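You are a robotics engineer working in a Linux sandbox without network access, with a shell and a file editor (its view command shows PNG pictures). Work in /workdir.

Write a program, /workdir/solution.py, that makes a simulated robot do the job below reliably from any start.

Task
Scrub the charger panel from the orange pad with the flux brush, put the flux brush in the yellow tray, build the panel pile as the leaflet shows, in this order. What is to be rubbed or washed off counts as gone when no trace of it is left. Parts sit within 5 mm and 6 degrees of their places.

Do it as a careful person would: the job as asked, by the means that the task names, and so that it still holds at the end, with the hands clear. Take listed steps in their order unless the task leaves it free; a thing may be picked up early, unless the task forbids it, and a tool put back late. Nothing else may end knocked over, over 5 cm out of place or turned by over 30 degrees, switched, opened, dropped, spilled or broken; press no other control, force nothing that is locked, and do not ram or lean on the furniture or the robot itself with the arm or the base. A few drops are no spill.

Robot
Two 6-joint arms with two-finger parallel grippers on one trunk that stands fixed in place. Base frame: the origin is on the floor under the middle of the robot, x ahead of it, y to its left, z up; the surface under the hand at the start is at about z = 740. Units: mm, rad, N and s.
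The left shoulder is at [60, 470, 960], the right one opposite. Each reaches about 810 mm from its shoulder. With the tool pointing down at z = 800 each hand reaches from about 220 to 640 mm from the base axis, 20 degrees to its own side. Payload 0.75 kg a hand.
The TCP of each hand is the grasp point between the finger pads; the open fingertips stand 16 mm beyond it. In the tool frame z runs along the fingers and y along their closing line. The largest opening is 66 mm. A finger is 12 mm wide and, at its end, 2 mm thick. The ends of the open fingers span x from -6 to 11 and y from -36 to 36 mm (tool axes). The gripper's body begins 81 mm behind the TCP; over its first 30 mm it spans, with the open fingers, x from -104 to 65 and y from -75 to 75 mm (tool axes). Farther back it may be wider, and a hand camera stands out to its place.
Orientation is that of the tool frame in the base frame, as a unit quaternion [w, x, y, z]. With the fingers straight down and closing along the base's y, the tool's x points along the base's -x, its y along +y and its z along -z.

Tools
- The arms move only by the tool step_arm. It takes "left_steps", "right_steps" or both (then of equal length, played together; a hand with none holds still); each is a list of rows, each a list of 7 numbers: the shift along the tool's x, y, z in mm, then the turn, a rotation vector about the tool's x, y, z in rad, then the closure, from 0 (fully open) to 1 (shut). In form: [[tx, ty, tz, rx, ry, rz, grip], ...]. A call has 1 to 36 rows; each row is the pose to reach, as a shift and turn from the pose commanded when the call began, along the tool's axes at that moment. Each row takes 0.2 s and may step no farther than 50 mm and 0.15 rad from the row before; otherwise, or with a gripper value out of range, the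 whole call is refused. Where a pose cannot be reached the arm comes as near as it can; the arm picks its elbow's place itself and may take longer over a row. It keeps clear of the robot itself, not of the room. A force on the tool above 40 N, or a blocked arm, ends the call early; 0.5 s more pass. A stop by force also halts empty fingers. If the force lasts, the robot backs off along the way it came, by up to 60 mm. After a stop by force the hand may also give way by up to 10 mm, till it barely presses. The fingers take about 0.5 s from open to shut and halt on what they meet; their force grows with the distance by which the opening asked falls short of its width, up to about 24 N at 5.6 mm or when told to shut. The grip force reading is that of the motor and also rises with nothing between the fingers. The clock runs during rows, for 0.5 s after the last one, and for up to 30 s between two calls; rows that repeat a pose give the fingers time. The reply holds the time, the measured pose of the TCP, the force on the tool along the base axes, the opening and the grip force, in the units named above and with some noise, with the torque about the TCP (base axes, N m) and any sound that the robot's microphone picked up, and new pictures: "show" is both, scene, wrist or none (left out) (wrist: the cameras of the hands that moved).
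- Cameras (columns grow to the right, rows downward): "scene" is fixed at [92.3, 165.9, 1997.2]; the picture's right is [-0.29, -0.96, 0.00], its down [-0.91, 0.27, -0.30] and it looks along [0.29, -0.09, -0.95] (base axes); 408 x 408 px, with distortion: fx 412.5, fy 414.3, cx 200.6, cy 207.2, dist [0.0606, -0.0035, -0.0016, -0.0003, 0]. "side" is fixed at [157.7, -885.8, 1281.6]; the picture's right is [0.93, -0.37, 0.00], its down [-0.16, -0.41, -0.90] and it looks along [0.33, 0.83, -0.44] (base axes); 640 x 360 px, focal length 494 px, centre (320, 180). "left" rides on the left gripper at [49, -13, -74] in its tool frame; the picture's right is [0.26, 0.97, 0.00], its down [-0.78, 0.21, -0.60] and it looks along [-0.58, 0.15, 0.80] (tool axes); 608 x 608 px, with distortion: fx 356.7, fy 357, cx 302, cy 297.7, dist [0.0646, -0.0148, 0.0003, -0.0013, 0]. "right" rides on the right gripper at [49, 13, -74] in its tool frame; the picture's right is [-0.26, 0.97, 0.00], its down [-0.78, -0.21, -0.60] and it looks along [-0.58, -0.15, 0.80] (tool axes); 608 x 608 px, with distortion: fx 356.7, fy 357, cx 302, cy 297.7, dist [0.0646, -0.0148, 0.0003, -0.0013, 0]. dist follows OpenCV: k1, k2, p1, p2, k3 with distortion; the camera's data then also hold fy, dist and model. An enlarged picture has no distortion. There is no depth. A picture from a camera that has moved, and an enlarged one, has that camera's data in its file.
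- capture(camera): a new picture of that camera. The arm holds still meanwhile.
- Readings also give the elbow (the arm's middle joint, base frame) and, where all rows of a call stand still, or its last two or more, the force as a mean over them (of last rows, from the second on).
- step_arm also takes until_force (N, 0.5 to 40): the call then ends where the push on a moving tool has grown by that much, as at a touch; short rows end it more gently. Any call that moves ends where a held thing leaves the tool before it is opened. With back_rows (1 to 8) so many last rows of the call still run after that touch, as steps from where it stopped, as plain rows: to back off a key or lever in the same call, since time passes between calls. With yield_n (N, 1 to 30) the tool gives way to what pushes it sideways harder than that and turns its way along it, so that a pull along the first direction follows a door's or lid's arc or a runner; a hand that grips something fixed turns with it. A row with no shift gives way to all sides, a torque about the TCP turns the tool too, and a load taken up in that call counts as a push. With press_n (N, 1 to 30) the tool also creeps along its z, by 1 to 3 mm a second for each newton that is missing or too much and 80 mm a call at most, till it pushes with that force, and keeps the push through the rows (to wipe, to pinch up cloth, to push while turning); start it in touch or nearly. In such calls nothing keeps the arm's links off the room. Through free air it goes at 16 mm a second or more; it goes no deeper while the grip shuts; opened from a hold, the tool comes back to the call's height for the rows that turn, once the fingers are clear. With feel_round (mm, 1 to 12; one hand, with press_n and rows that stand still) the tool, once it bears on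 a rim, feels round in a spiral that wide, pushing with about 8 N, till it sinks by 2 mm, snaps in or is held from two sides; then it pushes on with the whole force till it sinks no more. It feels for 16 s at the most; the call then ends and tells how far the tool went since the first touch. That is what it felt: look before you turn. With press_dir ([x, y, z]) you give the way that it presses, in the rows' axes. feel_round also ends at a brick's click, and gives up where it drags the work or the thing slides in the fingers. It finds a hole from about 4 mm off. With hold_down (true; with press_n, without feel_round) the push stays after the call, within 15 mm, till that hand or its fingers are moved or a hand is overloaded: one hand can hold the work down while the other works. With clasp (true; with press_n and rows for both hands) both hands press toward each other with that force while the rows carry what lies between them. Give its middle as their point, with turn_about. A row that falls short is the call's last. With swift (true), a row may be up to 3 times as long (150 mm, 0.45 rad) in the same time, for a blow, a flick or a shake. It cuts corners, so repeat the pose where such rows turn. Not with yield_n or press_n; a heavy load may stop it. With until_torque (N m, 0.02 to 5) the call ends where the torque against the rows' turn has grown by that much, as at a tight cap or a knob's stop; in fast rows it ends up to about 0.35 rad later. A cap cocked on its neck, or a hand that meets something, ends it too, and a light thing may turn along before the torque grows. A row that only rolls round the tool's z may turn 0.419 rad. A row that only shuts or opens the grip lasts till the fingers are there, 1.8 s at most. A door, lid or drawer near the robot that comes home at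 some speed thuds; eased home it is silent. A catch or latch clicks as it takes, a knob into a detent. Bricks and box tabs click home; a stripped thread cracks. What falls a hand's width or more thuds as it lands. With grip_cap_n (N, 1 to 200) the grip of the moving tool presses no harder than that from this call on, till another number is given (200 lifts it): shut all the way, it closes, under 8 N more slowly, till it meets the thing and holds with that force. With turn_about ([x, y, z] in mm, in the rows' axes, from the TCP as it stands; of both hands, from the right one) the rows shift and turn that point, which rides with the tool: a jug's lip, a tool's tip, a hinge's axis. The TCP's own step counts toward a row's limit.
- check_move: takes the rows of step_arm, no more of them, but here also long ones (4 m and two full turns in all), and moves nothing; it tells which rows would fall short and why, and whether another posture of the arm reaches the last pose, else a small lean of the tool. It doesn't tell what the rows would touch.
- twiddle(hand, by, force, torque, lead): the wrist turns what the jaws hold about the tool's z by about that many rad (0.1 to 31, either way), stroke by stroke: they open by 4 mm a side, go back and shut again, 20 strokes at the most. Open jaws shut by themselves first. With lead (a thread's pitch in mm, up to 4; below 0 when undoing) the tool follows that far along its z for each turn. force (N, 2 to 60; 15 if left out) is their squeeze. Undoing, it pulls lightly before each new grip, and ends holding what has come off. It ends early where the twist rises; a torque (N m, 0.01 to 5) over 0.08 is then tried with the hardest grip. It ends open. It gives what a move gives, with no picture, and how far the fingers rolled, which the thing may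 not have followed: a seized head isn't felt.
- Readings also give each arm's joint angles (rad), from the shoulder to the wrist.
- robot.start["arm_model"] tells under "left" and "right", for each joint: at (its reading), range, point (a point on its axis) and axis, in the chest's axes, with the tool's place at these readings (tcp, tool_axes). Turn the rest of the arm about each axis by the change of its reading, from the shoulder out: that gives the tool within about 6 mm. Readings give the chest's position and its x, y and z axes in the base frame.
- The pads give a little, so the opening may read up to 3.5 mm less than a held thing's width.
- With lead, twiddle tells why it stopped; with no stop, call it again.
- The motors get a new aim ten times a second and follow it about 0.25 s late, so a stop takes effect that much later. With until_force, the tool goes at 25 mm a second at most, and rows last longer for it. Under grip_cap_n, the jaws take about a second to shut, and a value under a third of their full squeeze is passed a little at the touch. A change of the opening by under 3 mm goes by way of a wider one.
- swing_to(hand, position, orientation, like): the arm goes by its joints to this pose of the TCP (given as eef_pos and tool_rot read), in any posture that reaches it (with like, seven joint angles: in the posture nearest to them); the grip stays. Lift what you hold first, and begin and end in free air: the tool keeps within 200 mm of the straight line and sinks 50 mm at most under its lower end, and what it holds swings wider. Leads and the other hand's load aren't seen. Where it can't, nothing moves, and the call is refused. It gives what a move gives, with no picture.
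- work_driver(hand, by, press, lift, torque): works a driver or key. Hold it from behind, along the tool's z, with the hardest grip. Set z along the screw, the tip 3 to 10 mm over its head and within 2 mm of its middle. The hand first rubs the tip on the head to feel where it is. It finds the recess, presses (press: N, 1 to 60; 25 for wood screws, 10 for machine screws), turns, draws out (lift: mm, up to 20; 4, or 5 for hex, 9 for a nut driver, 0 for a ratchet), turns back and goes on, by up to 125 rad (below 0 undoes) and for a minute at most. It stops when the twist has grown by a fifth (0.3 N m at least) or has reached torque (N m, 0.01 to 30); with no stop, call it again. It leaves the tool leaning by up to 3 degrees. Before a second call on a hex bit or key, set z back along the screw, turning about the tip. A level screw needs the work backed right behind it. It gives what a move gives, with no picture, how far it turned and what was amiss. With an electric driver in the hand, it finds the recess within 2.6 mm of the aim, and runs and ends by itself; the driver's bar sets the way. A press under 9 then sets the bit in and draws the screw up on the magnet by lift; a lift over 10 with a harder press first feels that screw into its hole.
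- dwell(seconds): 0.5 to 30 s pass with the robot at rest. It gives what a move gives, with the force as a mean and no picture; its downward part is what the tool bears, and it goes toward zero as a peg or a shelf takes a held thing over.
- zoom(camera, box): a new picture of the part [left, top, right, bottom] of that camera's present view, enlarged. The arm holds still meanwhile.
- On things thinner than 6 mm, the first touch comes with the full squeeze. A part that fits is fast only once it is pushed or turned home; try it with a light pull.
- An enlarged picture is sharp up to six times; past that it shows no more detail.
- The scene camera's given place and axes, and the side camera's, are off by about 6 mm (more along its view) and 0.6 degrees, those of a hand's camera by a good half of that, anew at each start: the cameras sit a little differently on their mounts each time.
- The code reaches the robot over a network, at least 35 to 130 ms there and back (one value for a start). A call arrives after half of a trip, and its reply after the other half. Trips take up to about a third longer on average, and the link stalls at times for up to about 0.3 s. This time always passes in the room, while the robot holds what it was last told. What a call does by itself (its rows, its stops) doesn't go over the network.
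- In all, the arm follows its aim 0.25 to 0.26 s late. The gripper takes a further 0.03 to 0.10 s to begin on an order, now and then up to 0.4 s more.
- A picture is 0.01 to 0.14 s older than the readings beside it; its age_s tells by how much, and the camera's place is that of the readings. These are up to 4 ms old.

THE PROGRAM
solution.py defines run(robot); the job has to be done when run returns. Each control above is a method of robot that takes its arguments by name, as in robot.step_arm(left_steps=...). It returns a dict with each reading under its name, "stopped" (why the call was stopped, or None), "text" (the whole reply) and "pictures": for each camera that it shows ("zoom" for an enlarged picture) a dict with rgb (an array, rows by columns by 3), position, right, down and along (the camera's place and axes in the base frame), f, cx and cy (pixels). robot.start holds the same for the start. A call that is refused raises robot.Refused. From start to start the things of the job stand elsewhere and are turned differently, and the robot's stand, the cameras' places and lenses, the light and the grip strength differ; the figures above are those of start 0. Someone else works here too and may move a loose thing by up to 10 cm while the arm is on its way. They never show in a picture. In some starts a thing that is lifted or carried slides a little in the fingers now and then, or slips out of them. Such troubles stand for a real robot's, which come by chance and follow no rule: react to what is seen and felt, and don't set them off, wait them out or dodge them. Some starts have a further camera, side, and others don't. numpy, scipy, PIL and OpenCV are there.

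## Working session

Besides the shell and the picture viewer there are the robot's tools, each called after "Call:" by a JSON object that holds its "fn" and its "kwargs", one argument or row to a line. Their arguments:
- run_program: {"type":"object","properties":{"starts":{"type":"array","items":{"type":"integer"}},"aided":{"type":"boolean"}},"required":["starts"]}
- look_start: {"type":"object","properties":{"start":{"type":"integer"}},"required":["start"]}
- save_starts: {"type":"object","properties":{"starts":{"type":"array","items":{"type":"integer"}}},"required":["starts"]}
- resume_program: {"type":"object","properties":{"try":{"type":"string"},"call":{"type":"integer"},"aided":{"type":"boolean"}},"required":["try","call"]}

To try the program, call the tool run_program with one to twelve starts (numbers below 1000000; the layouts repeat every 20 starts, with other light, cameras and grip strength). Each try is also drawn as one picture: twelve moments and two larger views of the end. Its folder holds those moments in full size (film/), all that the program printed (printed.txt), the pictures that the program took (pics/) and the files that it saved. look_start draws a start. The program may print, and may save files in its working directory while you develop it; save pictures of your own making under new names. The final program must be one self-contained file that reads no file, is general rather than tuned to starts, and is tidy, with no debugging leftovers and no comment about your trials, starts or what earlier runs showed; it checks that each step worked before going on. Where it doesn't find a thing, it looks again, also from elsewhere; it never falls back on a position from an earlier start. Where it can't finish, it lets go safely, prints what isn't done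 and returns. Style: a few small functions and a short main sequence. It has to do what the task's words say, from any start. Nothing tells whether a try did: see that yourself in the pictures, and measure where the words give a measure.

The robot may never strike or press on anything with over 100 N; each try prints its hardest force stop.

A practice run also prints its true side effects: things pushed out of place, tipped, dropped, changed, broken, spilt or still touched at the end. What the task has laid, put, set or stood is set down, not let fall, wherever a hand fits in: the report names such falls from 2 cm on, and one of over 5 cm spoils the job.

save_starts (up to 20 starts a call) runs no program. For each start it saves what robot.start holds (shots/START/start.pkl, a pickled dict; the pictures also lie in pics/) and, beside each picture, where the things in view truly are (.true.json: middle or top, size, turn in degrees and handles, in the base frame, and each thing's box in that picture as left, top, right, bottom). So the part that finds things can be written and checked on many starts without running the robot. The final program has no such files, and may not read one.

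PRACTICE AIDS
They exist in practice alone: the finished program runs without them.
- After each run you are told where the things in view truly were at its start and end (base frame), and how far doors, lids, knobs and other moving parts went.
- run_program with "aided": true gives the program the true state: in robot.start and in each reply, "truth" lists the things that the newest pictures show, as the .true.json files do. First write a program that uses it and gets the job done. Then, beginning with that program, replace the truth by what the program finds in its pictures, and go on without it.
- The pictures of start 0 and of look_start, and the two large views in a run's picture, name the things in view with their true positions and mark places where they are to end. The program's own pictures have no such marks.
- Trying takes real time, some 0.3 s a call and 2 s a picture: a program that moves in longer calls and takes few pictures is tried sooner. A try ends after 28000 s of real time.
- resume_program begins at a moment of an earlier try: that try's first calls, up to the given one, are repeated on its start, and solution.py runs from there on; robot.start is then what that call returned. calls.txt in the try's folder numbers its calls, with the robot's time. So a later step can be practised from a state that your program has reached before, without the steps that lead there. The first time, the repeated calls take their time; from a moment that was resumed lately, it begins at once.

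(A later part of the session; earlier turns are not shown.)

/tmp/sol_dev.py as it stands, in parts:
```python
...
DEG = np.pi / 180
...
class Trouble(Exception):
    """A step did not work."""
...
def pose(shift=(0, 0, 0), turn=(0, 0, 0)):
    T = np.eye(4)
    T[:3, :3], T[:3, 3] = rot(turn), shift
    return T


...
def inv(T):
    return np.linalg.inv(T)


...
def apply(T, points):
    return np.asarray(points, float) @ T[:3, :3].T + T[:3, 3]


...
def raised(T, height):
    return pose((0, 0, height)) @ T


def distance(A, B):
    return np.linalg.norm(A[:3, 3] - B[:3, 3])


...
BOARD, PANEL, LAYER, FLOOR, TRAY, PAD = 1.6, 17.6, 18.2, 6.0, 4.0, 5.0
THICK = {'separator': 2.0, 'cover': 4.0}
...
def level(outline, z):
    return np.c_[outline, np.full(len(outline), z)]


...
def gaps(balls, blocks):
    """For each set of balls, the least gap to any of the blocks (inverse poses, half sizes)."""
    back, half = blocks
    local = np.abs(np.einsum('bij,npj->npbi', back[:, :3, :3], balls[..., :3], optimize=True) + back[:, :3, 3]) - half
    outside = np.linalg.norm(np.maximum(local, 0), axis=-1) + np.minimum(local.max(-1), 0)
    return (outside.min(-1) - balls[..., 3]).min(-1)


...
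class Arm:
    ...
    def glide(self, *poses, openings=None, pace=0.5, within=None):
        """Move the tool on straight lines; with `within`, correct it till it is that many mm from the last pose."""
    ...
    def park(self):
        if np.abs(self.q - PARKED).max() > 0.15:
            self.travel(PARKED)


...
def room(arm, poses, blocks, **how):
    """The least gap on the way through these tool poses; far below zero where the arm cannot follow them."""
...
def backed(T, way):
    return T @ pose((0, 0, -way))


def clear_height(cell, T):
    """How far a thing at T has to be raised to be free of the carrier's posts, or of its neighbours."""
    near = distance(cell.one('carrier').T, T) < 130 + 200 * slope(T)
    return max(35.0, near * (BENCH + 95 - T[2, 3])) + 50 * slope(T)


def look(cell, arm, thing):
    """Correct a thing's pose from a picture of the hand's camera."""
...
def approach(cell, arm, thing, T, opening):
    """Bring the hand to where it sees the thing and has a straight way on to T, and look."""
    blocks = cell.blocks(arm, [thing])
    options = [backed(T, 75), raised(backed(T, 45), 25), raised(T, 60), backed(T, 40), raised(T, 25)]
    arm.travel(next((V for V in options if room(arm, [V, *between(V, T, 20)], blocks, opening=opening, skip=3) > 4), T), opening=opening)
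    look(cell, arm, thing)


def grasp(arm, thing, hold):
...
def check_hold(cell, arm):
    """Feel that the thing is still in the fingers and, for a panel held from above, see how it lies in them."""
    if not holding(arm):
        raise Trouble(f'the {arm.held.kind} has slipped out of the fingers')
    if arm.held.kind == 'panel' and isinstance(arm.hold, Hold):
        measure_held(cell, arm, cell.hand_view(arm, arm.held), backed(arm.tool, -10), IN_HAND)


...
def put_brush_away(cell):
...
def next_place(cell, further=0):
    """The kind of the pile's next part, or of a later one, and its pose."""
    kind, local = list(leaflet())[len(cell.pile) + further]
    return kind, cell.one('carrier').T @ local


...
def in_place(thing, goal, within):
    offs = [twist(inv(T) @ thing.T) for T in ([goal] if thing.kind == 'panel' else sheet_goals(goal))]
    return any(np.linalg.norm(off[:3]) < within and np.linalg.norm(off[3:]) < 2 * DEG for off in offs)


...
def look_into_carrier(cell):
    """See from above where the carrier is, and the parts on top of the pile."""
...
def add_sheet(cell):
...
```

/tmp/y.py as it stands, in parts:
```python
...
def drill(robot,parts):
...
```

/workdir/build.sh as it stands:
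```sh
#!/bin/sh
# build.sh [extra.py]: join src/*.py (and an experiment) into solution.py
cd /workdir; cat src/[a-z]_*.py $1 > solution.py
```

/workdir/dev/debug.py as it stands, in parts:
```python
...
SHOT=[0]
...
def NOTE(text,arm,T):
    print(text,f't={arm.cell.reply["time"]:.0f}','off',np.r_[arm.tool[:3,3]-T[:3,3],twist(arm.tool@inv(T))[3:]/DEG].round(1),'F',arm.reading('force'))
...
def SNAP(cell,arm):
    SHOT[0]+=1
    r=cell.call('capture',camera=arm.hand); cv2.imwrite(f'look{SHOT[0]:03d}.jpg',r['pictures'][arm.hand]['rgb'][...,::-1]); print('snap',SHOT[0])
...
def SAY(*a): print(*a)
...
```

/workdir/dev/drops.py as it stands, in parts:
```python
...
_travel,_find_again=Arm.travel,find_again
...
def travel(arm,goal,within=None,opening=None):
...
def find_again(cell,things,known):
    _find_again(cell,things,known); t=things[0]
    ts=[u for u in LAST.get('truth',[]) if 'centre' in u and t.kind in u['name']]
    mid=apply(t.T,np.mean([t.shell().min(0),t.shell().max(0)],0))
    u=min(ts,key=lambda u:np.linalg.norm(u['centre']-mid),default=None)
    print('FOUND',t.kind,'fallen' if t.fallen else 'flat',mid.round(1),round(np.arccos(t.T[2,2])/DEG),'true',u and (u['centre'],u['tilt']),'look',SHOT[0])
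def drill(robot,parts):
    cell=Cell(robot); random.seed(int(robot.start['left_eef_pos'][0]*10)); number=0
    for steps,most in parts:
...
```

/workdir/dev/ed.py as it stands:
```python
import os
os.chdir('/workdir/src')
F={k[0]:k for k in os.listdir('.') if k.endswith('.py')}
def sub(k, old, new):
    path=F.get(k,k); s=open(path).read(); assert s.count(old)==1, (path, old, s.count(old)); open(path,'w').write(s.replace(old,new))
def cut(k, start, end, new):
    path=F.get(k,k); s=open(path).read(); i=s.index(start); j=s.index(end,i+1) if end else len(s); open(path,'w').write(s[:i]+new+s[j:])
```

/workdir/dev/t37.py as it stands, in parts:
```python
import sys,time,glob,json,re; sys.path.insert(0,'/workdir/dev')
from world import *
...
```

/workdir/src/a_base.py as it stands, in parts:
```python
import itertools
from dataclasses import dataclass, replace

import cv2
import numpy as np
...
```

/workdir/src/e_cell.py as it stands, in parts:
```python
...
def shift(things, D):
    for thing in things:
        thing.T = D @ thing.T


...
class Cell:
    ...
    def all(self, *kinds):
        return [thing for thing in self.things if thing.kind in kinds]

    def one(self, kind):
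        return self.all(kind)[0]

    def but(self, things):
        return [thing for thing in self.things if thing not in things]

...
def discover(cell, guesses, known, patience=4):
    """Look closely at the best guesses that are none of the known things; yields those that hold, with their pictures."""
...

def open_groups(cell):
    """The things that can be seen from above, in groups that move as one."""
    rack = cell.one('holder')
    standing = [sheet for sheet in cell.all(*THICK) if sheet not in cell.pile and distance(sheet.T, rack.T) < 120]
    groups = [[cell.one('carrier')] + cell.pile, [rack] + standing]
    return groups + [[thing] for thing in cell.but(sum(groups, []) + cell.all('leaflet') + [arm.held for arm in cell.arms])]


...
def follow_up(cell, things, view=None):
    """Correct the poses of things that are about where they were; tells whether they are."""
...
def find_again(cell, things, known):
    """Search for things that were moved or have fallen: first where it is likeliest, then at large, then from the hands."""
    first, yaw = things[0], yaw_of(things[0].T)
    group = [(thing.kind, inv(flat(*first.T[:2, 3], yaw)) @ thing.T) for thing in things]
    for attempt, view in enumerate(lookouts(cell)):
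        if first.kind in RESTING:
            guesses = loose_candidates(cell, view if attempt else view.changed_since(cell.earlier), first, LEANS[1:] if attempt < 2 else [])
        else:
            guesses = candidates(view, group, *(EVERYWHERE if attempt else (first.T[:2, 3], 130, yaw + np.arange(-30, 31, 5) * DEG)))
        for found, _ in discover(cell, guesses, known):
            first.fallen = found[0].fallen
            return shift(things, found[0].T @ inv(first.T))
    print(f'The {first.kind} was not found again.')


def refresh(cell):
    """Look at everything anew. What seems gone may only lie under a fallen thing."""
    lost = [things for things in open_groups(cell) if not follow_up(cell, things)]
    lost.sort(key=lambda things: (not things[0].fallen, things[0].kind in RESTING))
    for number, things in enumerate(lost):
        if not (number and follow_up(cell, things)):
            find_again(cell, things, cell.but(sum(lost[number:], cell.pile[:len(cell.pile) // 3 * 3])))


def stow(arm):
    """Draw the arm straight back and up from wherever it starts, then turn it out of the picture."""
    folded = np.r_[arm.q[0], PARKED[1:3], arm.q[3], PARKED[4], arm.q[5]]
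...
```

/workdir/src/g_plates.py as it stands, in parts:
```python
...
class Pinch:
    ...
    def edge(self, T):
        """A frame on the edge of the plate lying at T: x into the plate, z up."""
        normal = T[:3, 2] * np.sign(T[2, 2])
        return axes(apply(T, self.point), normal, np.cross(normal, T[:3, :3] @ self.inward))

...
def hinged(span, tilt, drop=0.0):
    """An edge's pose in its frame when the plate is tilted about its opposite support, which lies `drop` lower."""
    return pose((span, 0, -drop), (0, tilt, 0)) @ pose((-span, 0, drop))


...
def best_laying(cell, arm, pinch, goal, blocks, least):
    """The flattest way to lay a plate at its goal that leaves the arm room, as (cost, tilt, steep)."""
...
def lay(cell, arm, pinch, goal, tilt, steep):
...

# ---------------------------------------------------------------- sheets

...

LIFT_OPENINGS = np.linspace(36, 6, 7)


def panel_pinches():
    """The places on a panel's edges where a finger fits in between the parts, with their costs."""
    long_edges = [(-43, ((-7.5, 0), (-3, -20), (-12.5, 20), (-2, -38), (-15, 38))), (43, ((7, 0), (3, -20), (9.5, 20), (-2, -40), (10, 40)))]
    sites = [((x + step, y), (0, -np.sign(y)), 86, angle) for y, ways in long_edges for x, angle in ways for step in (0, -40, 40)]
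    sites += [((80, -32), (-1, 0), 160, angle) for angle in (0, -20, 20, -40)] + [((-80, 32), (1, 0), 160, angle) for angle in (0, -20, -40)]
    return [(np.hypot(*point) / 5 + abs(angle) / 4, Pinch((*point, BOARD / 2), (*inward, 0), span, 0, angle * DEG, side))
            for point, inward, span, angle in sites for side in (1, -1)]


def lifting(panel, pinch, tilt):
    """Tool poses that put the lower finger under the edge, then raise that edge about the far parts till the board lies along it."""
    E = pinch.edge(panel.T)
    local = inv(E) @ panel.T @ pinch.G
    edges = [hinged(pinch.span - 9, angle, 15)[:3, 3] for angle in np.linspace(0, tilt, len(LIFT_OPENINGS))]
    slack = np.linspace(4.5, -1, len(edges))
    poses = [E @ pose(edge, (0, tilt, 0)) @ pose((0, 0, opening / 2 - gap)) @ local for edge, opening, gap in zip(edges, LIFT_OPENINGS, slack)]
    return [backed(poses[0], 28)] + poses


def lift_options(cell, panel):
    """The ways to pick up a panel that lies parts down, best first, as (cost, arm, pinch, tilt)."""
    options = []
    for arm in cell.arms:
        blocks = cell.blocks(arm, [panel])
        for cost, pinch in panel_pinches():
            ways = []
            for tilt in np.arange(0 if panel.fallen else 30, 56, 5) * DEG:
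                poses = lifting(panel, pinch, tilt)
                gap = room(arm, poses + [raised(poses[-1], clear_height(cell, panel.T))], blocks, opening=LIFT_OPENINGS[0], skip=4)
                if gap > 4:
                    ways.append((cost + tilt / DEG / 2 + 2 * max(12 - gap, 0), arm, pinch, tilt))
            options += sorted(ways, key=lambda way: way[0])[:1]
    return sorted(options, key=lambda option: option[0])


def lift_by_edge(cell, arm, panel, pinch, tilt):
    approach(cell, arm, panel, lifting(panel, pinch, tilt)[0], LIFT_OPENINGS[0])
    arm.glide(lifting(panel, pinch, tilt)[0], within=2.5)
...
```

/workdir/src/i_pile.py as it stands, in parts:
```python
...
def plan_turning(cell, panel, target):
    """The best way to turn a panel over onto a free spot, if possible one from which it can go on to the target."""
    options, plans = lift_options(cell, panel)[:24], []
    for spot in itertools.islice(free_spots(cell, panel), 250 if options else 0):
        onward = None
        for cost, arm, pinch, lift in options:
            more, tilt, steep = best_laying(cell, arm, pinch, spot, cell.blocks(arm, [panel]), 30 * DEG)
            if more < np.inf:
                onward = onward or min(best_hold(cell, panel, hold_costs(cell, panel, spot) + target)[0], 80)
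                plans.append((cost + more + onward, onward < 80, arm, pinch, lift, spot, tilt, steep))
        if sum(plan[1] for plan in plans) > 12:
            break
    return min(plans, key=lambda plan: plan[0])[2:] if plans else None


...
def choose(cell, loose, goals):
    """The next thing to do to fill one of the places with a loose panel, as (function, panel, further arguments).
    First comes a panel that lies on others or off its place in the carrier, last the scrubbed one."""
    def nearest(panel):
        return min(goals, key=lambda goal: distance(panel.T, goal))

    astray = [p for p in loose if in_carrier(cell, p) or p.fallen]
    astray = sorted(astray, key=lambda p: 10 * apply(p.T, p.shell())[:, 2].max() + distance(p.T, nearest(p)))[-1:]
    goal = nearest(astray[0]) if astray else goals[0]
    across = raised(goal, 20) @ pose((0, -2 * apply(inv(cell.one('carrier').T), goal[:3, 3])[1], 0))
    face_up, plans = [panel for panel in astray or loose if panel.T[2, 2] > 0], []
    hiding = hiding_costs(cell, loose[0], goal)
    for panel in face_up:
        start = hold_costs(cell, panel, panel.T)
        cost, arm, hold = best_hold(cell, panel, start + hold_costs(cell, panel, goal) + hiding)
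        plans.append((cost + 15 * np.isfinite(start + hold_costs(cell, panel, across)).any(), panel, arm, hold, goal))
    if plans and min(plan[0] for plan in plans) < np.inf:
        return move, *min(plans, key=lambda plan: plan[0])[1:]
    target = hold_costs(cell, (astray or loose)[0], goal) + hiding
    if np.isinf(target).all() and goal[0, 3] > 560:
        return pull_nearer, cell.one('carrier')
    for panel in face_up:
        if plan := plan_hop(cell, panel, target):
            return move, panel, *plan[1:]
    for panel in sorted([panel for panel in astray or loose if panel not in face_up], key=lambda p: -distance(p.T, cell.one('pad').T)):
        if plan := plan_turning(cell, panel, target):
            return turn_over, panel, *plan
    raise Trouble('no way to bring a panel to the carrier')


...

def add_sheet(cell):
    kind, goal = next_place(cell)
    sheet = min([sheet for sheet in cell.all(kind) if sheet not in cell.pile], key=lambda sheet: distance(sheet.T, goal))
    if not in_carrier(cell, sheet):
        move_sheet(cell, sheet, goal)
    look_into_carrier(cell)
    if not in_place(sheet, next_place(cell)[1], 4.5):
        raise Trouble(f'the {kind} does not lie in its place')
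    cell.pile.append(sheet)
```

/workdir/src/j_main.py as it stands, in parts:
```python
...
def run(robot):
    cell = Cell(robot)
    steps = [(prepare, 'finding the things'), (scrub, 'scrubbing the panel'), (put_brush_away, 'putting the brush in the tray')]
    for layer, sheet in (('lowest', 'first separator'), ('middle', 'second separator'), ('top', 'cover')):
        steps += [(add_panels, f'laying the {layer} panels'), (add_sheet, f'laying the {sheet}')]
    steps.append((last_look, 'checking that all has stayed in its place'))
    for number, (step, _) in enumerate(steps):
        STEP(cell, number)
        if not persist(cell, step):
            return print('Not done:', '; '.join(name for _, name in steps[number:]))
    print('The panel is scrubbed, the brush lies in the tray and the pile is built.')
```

```bash
cd /workdir && cp -r src keep/src_046 && cd dev && python - <<'E'
import sys
sys.path.insert(0,'/workdir/dev')
from ed import *
s=open('/workdir/src/g_plates.py').read()
i=s.index("# ---------------------------------------------------------------- sheets")
s=s[:i]+'''LIFT_OPENINGS = np.linspace(36, 6, 7)


def panel_pinches():
    """The places on a panel's edges where a finger fits in between the parts, with their costs."""
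    long_edges = [(-43, ((-7.5, 0), (-3, -20), (-12.5, 20), (-2, -38), (-15, 38))), (43, ((7, 0), (3, -20), (9.5, 20), (-2, -40), (10, 40)))]
    sites = [((x + step, y), (0, -np.sign(y)), 86, angle) for y, ways in long_edges for x, angle in ways for step in (0, -40, 40)]
    sites += [((80, -32), (-1, 0), 160, angle) for angle in (0, -20, 20, -40)] + [((-80, 32), (1, 0), 160, angle) for angle in (0, -20, -40)]
    return [(np.hypot(*point) / 5 + abs(angle) / 4, Pinch((*point, BOARD / 2), (*inward, 0), span, 0, angle * DEG, side))
            for point, inward, span, angle in sites for side in (1, -1)]


def sheet_pinches(sheet, edges=((0, 1), (0, -1), (1, 0), (-1, 0))):
    """Places on a sheet's edges, with their costs. The posts cannot hold the cover back, so under it the finger sinks clear before it draws out."""
    sink = 11 if sheet.kind == 'cover' else 2
    return [(abs(along) / 10 + abs(angle) * 10, Pinch((100 * x + along * y, 93 * y + along * x, 0), (-x, -y, 0), 180 if x else 172, sink, angle, side))
            for x, y in edges for along in (0, -22, 22, -44, 44) for angle in np.array([0, -20, 20, -38, 38]) * DEG for side in (1, -1)]


def lifting(plate, pinch, tilt):
    """Tool poses that put the lower finger under the edge, then raise that edge about the far support till the plate lies along it."""
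    E = pinch.edge(plate.T)
    local = inv(E) @ plate.T @ pinch.G
    edges = [hinged(pinch.span - 9, angle, 15)[:3, 3] for angle in np.linspace(0, tilt, len(LIFT_OPENINGS))]
    slack = np.linspace(4.5, -1, len(edges))
    poses = [E @ pose(edge, (0, tilt, 0)) @ pose((0, 0, opening / 2 - gap)) @ local for edge, opening, gap in zip(edges, LIFT_OPENINGS, slack)]
    return [backed(poses[0], 28)] + poses


def lift_options(cell, plate, pinches):
    """The ways to pick up a plate by an edge that has room for a finger under it, best first, as (cost, arm, pinch, tilt)."""
    options = []
    for arm in cell.arms:
        blocks = cell.blocks(arm, [plate])
        for cost, pinch in pinches:
            if gaps(level(apply(pinch.edge(plate.T), [(0, 0, -5), (8, 0, -9)]), 3)[None], blocks)[0] < 0:
                continue
            ways = []
            for tilt in np.arange(0 if plate.fallen else 30, 56, 5) * DEG:
                poses = lifting(plate, pinch, tilt)
                gap = room(arm, poses + [raised(poses[-1], clear_height(cell, plate.T))], blocks, opening=LIFT_OPENINGS[0], skip=4)
                if gap > 4:
                    ways.append((cost + tilt / DEG / 2 + 2 * max(12 - gap, 0), arm, pinch, tilt))
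            options += sorted(ways, key=lambda way: way[0])[:1]
    return sorted(options, key=lambda option: option[0])


def lift_by_edge(cell, arm, plate, pinch, tilt):
    approach(cell, arm, plate, lifting(plate, pinch, tilt)[0], LIFT_OPENINGS[0])
    arm.glide(lifting(plate, pinch, tilt)[0], within=2.5)
    look(cell, arm, plate)
    _, under, *rising = lifting(plate, pinch, tilt)
    arm.glide(backed(under, 18), pace=0.2, within=1.0)
    arm.glide(under, pace=0.15)
    NOTE('under', arm, under)
    SNAP(cell, arm)
    arm.glide(*rising, openings=LIFT_OPENINGS[1:], pace=0.15)
    NOTE('risen', arm, rising[-1])
    SNAP(cell, arm)
    grasp(arm, plate, pinch)
    arm.in_hand = inv(pinch.G)
    arm.glide(raised(arm.tool, clear_height(cell, arm.came_from)), pace=0.25)
    SNAP(cell, arm)
    check_hold(cell, arm)


# ---------------------------------------------------------------- sheets

SHEET_OPENING = 26.0


def sheet_goals(T):
    """The poses in which a sheet lies the same as at T."""
    return [T @ pose(turn=turn) for turn in np.vstack([np.zeros(3), np.eye(3) * np.pi])]


def drawing_out(sheet, pinch):
    """Tool poses from above the standing sheet to the pinch, and up out of the rack."""
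    return [sheet.T @ pose((0, way, 0)) @ pinch.G for way in (37, 0, 58)]


def draw_options(cell, sheet):
    """The ways to draw a sheet out of the rack, as (cost, arm, pinch, None)."""
    for arm in cell.arms:
        blocks = cell.blocks(arm, [sheet])
        for cost, pinch in sheet_pinches(sheet, [(0, 1)]):
            yield cost + 2 * max(8 - room(arm, drawing_out(sheet, pinch), blocks, opening=SHEET_OPENING), 0), arm, pinch, None


def draw_out(cell, arm, sheet, pinch):
    arm.travel(raised(drawing_out(sheet, pinch)[0], 25), opening=SHEET_OPENING)
    look(cell, arm, sheet)
    above, at, up = drawing_out(sheet, pinch)
    arm.glide(above, within=2)
    arm.glide(at, pace=0.25, within=2)
    NOTE('at sheet', arm, at)
    grasp(arm, sheet, pinch)
    arm.glide(up, pace=0.2)
    check_hold(cell, arm)


def plan_sheet(cell, sheet, goal):
    """The best way to bring a sheet to its goal, out of the rack or from where it has fallen."""
    best = [200]
    for cost, arm, pinch, lift in draw_options(cell, sheet) if in_rack(cell, sheet) else lift_options(cell, sheet, sheet_pinches(sheet)):
        for T in sheet_goals(goal) if cost + 12 < best[0] else ():
            more, tilt, steep = best_laying(cell, arm, pinch, T, cell.blocks(arm, [sheet]), 22 * DEG)
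            best = min(best, [cost + more, arm, pinch, lift, T, tilt, steep], key=lambda plan: plan[0])
    if len(best) == 1:
        raise Trouble(f'no way to bring the {sheet.kind} to the carrier')
    return best[1:]


def move_sheet(cell, sheet, goal):
    arm, pinch, lift, goal, tilt, steep = plan_sheet(cell, sheet, goal)
    SAY(arm.hand, pinch, lift, tilt / DEG, steep / DEG)
    if lift is None:
        draw_out(cell, arm, sheet, pinch)
    else:
        lift_by_edge(cell, arm, sheet, pinch, lift)
    lay(cell, arm, pinch, goal, tilt, steep)
    arm.park()
'''
open('/workdir/src/g_plates.py','w').write(s)
sub('e','''def open_groups(cell):
    """The things that can be seen from above, in groups that move as one."""
    rack = cell.one('holder')
    standing = [sheet for sheet in cell.all(*THICK) if sheet not in cell.pile and distance(sheet.T, rack.T) < 120]
    groups = [[cell.one('carrier')] + cell.pile, [rack] + standing]
''','''def in_rack(cell, sheet):
    return distance(sheet.T, cell.one('holder').T) < 120 and sheet.T[2, 1] > 0.98


def open_groups(cell):
    """The things that can be seen from above, in groups that move as one."""
    standing = [sheet for sheet in cell.all(*THICK) if in_rack(cell, sheet) and not sheet.fallen]
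    groups = [[cell.one('carrier')] + cell.pile, [cell.one('holder')] + standing]
''')
sub('e','''        for found, _ in discover(cell, guesses, known):
            first.fallen = found[0].fallen
            return shift(things, found[0].T @ inv(first.T))
    print(f'The {first.kind} was not found again.')
''','''        for found, _ in discover(cell, guesses, known):
            first.fallen = found[0].fallen
            shift(things, found[0].T @ inv(first.T))
            return True
    print(f'The {first.kind} was not found again.')
    return False
''')
sub('e','''            find_again(cell, things, cell.but(sum(lost[number:], cell.pile[:len(cell.pile) // 3 * 3])))
''','''            find_again(cell, things, cell.but(sum(lost[number:], cell.pile[:len(cell.pile) // 3 * 3])))
    top = cell.pile[-1:]
    if lost and top and top[0].kind in THICK and not follow_up(cell, top) and find_again(cell, top, cell.but(top)):
        cell.pile.pop()
''')
sub('i',"options, plans = lift_options(cell, panel)[:24], []","options, plans = lift_options(cell, panel, panel_pinches())[:24], []")
sub('i','''"""The best way to turn a panel over onto a free spot, if possible one from which it can go on to the target."""''','''"""The best way to lay a panel parts up on a free spot by its edge, if possible where it can go on to the target."""''')
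sub('i',"if panel not in face_up], key=","if panel.fallen or panel not in face_up], key=")
cut('i',"def add_sheet(cell):",None,'''def add_sheet(cell):
    """Lay the next sheet; one that lies off its place is taken up and laid again."""
    kind, goal = next_place(cell)
    sheet = min([sheet for sheet in cell.all(kind) if sheet not in cell.pile], key=lambda sheet: (not sheet.fallen, distance(sheet.T, goal)))
    if not in_place(sheet, goal, 4.5):
        move_sheet(cell, sheet, goal)
    look_into_carrier(cell)
    if not in_place(sheet, next_place(cell)[1], 4.5):
        raise Trouble(f'the {kind} does not lie in its place')
    cell.pile.append(sheet)


def build(cell, count):
    """Add to the pile till it has so many parts."""
    while len(cell.pile) < count:
        (add_sheet if len(cell.pile) % 3 else add_panels)(cell)
''')
sub('j','''    refresh(cell)
    put_brush_away(cell)
''','''    refresh(cell)
    build(cell, 9)
    put_brush_away(cell)
''')
sub('j','''    for layer, sheet in (('lowest', 'first separator'), ('middle', 'second separator'), ('top', 'cover')):
        steps += [(add_panels, f'laying the {layer} panels'), (add_sheet, f'laying the {sheet}')]
''','''    steps += [(partial(build, count=count), f'laying the {parts}') for count, parts in (
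        (2, 'lowest panels'), (3, 'first separator'), (5, 'middle panels'), (6, 'second separator'), (8, 'top panels'), (9, 'cover'))]
''')
sub('a',"from dataclasses import dataclass, replace\n","from dataclasses import dataclass, replace\nfrom functools import partial\n")
s=open('/workdir/dev/drops.py').read()
s=s.replace("_find_again(cell,things,known); t=things[0]","there=_find_again(cell,things,known); t=things[0]").replace("'look',SHOT[0])\n","'look',SHOT[0])\n    return there\n")
s+="PILE=[partial(build,count=k) for k in (2,3,5,6,8,9)]\n"
open('/workdir/dev/drops.py','w').write(s)
E
cd /workdir; cat dev/t10.py; cat resume.sh
```

```text
from world import *
import time
def dry(n):
    c=world(n); t0=time.time(); out=[]
    S.SAY=lambda *a: None
    def fake_move(cell,thing,arm,hold,T):
        inside=distance(T,c.one('carrier').T)<130
        out.append(f"{arm.hand[0].upper()}{hold.cost:.0f}"+(f"h{hiding_costs(c,thing,T)[c.arms.index(arm),[h is hold for h in holds(thing)].index(True)]}" if inside else f'hop({T[0,3]:.0f},{T[1,3]:.0f},{yaw_of(T)/DEG:.0f})')); thing.T=T
    def fake_turn(cell,pn,arm,pinch,lift,T,tilt,steep):
        pn.T=T; out.append(f"FLIP{arm.hand[0].upper()}({pinch.point[0]:.0f},{pinch.point[1]:.0f})->({T[0,3]:.0f},{T[1,3]:.0f},{yaw_of(T)/DEG:.0f})")
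    def fake_sheet(cell,s,goal):
        arm,pinch,T,tilt,steep=plan_sheet(c,s,goal); out.append(f"<{arm.hand[0]} x{pinch.point[0]} a{pinch.angle/DEG:.0f} {tilt/DEG:.0f},{steep/DEG:.0f}>"); s.T=goal
    S.move=fake_move; S.turn_over=fake_turn; S.move_sheet=fake_sheet; S.look_into_carrier=lambda c:None
    c.one('brush').T=tray_places(c,True)[0]
    try:
        for _ in range(3): add_panels(c); add_sheet(c)
    except Trouble as e: out.append(str(e).upper())
    print(n,' '.join(out),f'{time.time()-t0:.0f}s',flush=True)
for n in sys.argv[1:]: dry(int(n))
#!/bin/sh
# resume.sh RUN STEP [LAST_STEP]: build a program that goes on from a saved step
cd /workdir
cat dev/debug.py > /tmp/x.py
cat >> /tmp/x.py <<EOP
def run(robot):
    cell=load_state(robot,'/workdir/runs/$1/state$2.pkl')
    steps=[prepare,scrub,put_brush_away]+[add_panels,add_sheet]*3
    for number in range($2,${3:-8}+1):
        STEP(cell,number)
        if not persist(cell,steps[number],${4:-5}): return print('NOT DONE',number)
    STEP(cell,number+1)
EOP
./build.sh /tmp/x.py
python - <<EOP
import pickle
t=pickle.load(open('runs/$1/state$2.pkl','rb'))['reply']['time']; print('time',t)
EOP
grep "step $2 " runs/$1/printed.txt
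```

```bash
cd /workdir/dev && python - <<'E'
import sys
sys.path.insert(0,'/workdir/dev')
from ed import *
sub('i','''    if not in_place(sheet, next_place(cell)[1], 4.5):
        raise Trouble''','''    sheet.fallen = not in_place(sheet, next_place(cell)[1], 4.5)
    if sheet.fallen:
        raise Trouble''')
s=open('/workdir/dev/t10.py').read().replace("arm,pinch,T,tilt,steep=plan_sheet","arm,pinch,_,T,tilt,steep=plan_sheet"); open('/workdir/dev/t10.py','w').write(s)
E
cd /workdir/dev; python -c "import fake"; (timeout 570 python t10.py 0 1 2 3 4 5 6 7 8 9 > /tmp/a.txt 2>&1 & sleep 2; timeout 570 python t10.py 10 11 12 13 14 15 16 17 18 19 > /tmp/b.txt 2>&1; wait); cat /tmp/a.txt /tmp/b.txt | sed 's/  */ /g' | cut -c1-260
```

```text
bench end 517.0243669192362 95.0
0 L18h0 L10h0 <l x0 a0 20,34> L18h0 R14h0 <l x0 a0 15,22> R2hop(420,-150,180) L18hop(390,240,-90) L14h0 FLIPL(-8,-43)->(389,37,-87) L7h0 <l x0 a0 10,22> 78s
1 L18h0 L10h2 <l x0 a0 20,28> L14h0 R2hop(420,-150,-150) L14h0 <l x0 a0 15,22> R6hop(450,-150,-120) L22h0 FLIPL(-8,-43)->(370,33,-92) L7h0 <l x0 a0 10,22> 113s
2 L6h0 L3h0 <l x0 a0 20,28> L6h0 R14h0 <l x0 a0 15,22> R22h0 FLIPR(-80,32)->(286,70,92) L3h0 <l x0 a0 15,22> 15s
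3 R14h0 R3h0 <l x-44 a0 20,28> L2hop(390,120,-90) R14h0 L2hop(390,120,-60) R6h0 <l x-44 a0 15,22> L10hop(390,120,-60) R14h0 FLIPR(-8,-43)->(385,-81,-94) R3h0 <l x0 a-20 10,22> 66s
4 R3h0 R3h0 <l x0 a0 25,37> L3h0 L3h0 <l x0 a0 20,28> L6h0 FLIPR(-80,32)->(270,-180,180) R3h0 <l x0 a0 15,22> 20s
5 L6h0 L3h0 <l x0 a0 20,28> L6h0 R18h0 <l x0 a0 15,22> R30h0 FLIPL(80,-32)->(290,104,77) L3h0 <l x0 a-20 10,22> 12s
6 L6h0 L18h0 <l x-22 a0 20,28> R2hop(420,-150,30) R18h0 R3hop(390,-180,60) L22h0 <l x-22 a0 15,22> L3hop(420,210,0) L7h0 FLIPR(-80,32)->(389,27,85) L18h0 <l x0 a0 20,22> 86s
7 R18h0 L10h0 <l x0 a0 20,34> R14h0 L10h0 <l x0 a0 15,22> L18h0 FLIPR(32,-43)->(388,-10,-90) R6h0 <l x0 a0 10,22> 9s
8 L7h3 L6h0 <l x0 a0 20,28> L7h2 L18h0 <l x0 a0 15,22> R6hop(390,-90,-90) L7h1 FLIPL(80,-32)->(332,99,97) L6h0 <l x0 a0 10,22> 15s
9 R10h1 L6h1 <l x0 a0 20,28> L14h0 R11h0 <l x0 a0 20,22> L22h0 FLIPL(80,-32)->(300,2,76) R6h3 <l x-22 a20 10,22> 13s
bench end 524.1522120763302 86.00000000000006
10 L10h0 L11h0 <l x0 a0 20,28> L10h2 R14h0 <l x0 a0 15,22> R2hop(360,-150,180) L14h0 FLIPL(80,-32)->(350,14,93) L6h0 <l x0 a0 10,22> 13s
11 R14h0 R3hop(420,-270,0) R6h2 <l x-22 a20 20,34> R18h0 L2hop(420,120,-30) R10h0 <l x0 a20 20,22> L6hop(420,120,-60) R14h0 FLIPR(-8,-43)->(396,-87,-96) R6h3 <l x-22 a20 10,22> 62s
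12 L6h0 L3h0 <l x0 a0 20,28> L10h0 L6h0 <l x0 a0 15,22> R6hop(360,-30,180) L6h0 FLIPL(80,-32)->(346,132,-99) L3h0 <l x0 a0 10,22> 14s
13 R7h0 L3h3 <l x0 a0 20,28> R7h0 L6h0 <l x0 a0 15,22> L10h0 FLIPR(-80,32)->(276,-27,88) R6h0 <l x0 a0 15,22> 14s
14 L6h0 R14h0 <l x0 a0 20,28> L6h0 R10h0 <l x0 a0 15,22> L2hop(360,180,150) L6h0 FLIPL(80,-32)->(323,3,91) R10h5 <l x0 a0 10,22> 20s
15 L6h0 L2h0 <l x0 a0 20,34> L18h0 L3h0 <l x0 a0 15,22> R3hop(270,-90,-90) L6h0 FLIPL(80,-32)->(305,105,88) L2h0 <l x0 a0 15,22> 19s
16 R18h0 L3h0 <l x0 a0 15,22> R18h0 L3h0 <l x0 a0 10,22> L10h7 FLIPL(80,-32)->(321,56,90) L3h0 <l x0 a0 10,22> 11s
17 L3h0 L2h0 <l x0 a0 20,28> L3h0 R18h0 <l x0 a0 15,22> R22h0 FLIPR(-80,32)->(297,93,100) L2h0 <l x0 a20 10,22> 14s
18 L14h0 L10h0 <l x0 a0 20,28> L10h0 R18h0 <l x0 a0 15,22> R3hop(390,-150,-150) L14h0 FLIPL(32,-43)->(364,26,-106) L6h0 <l x22 a0 10,22> 16s
19 R3h3 R2h0 <l x-22 a0 25,31> R6h0 L7h0 <l x-22 a0 20,22> L14h0 FLIPR(-80,32)->(288,-60,90) R2h0 <l x-22 a0 15,22> 17s
```

```bash
cd /workdir && cat > /tmp/x.py <<'E'
KINDS,CHANCE,SPAN=('panel',),0.55,(0.3,0.95)
def run(robot): drill(robot,[([prepare]+PILE[:5],6)])
E
cat dev/debug.py dev/drops.py /tmp/x.py > /tmp/y.py; ./build.sh /tmp/y.py; python -c "import solution"
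```

```text
(no output)
```

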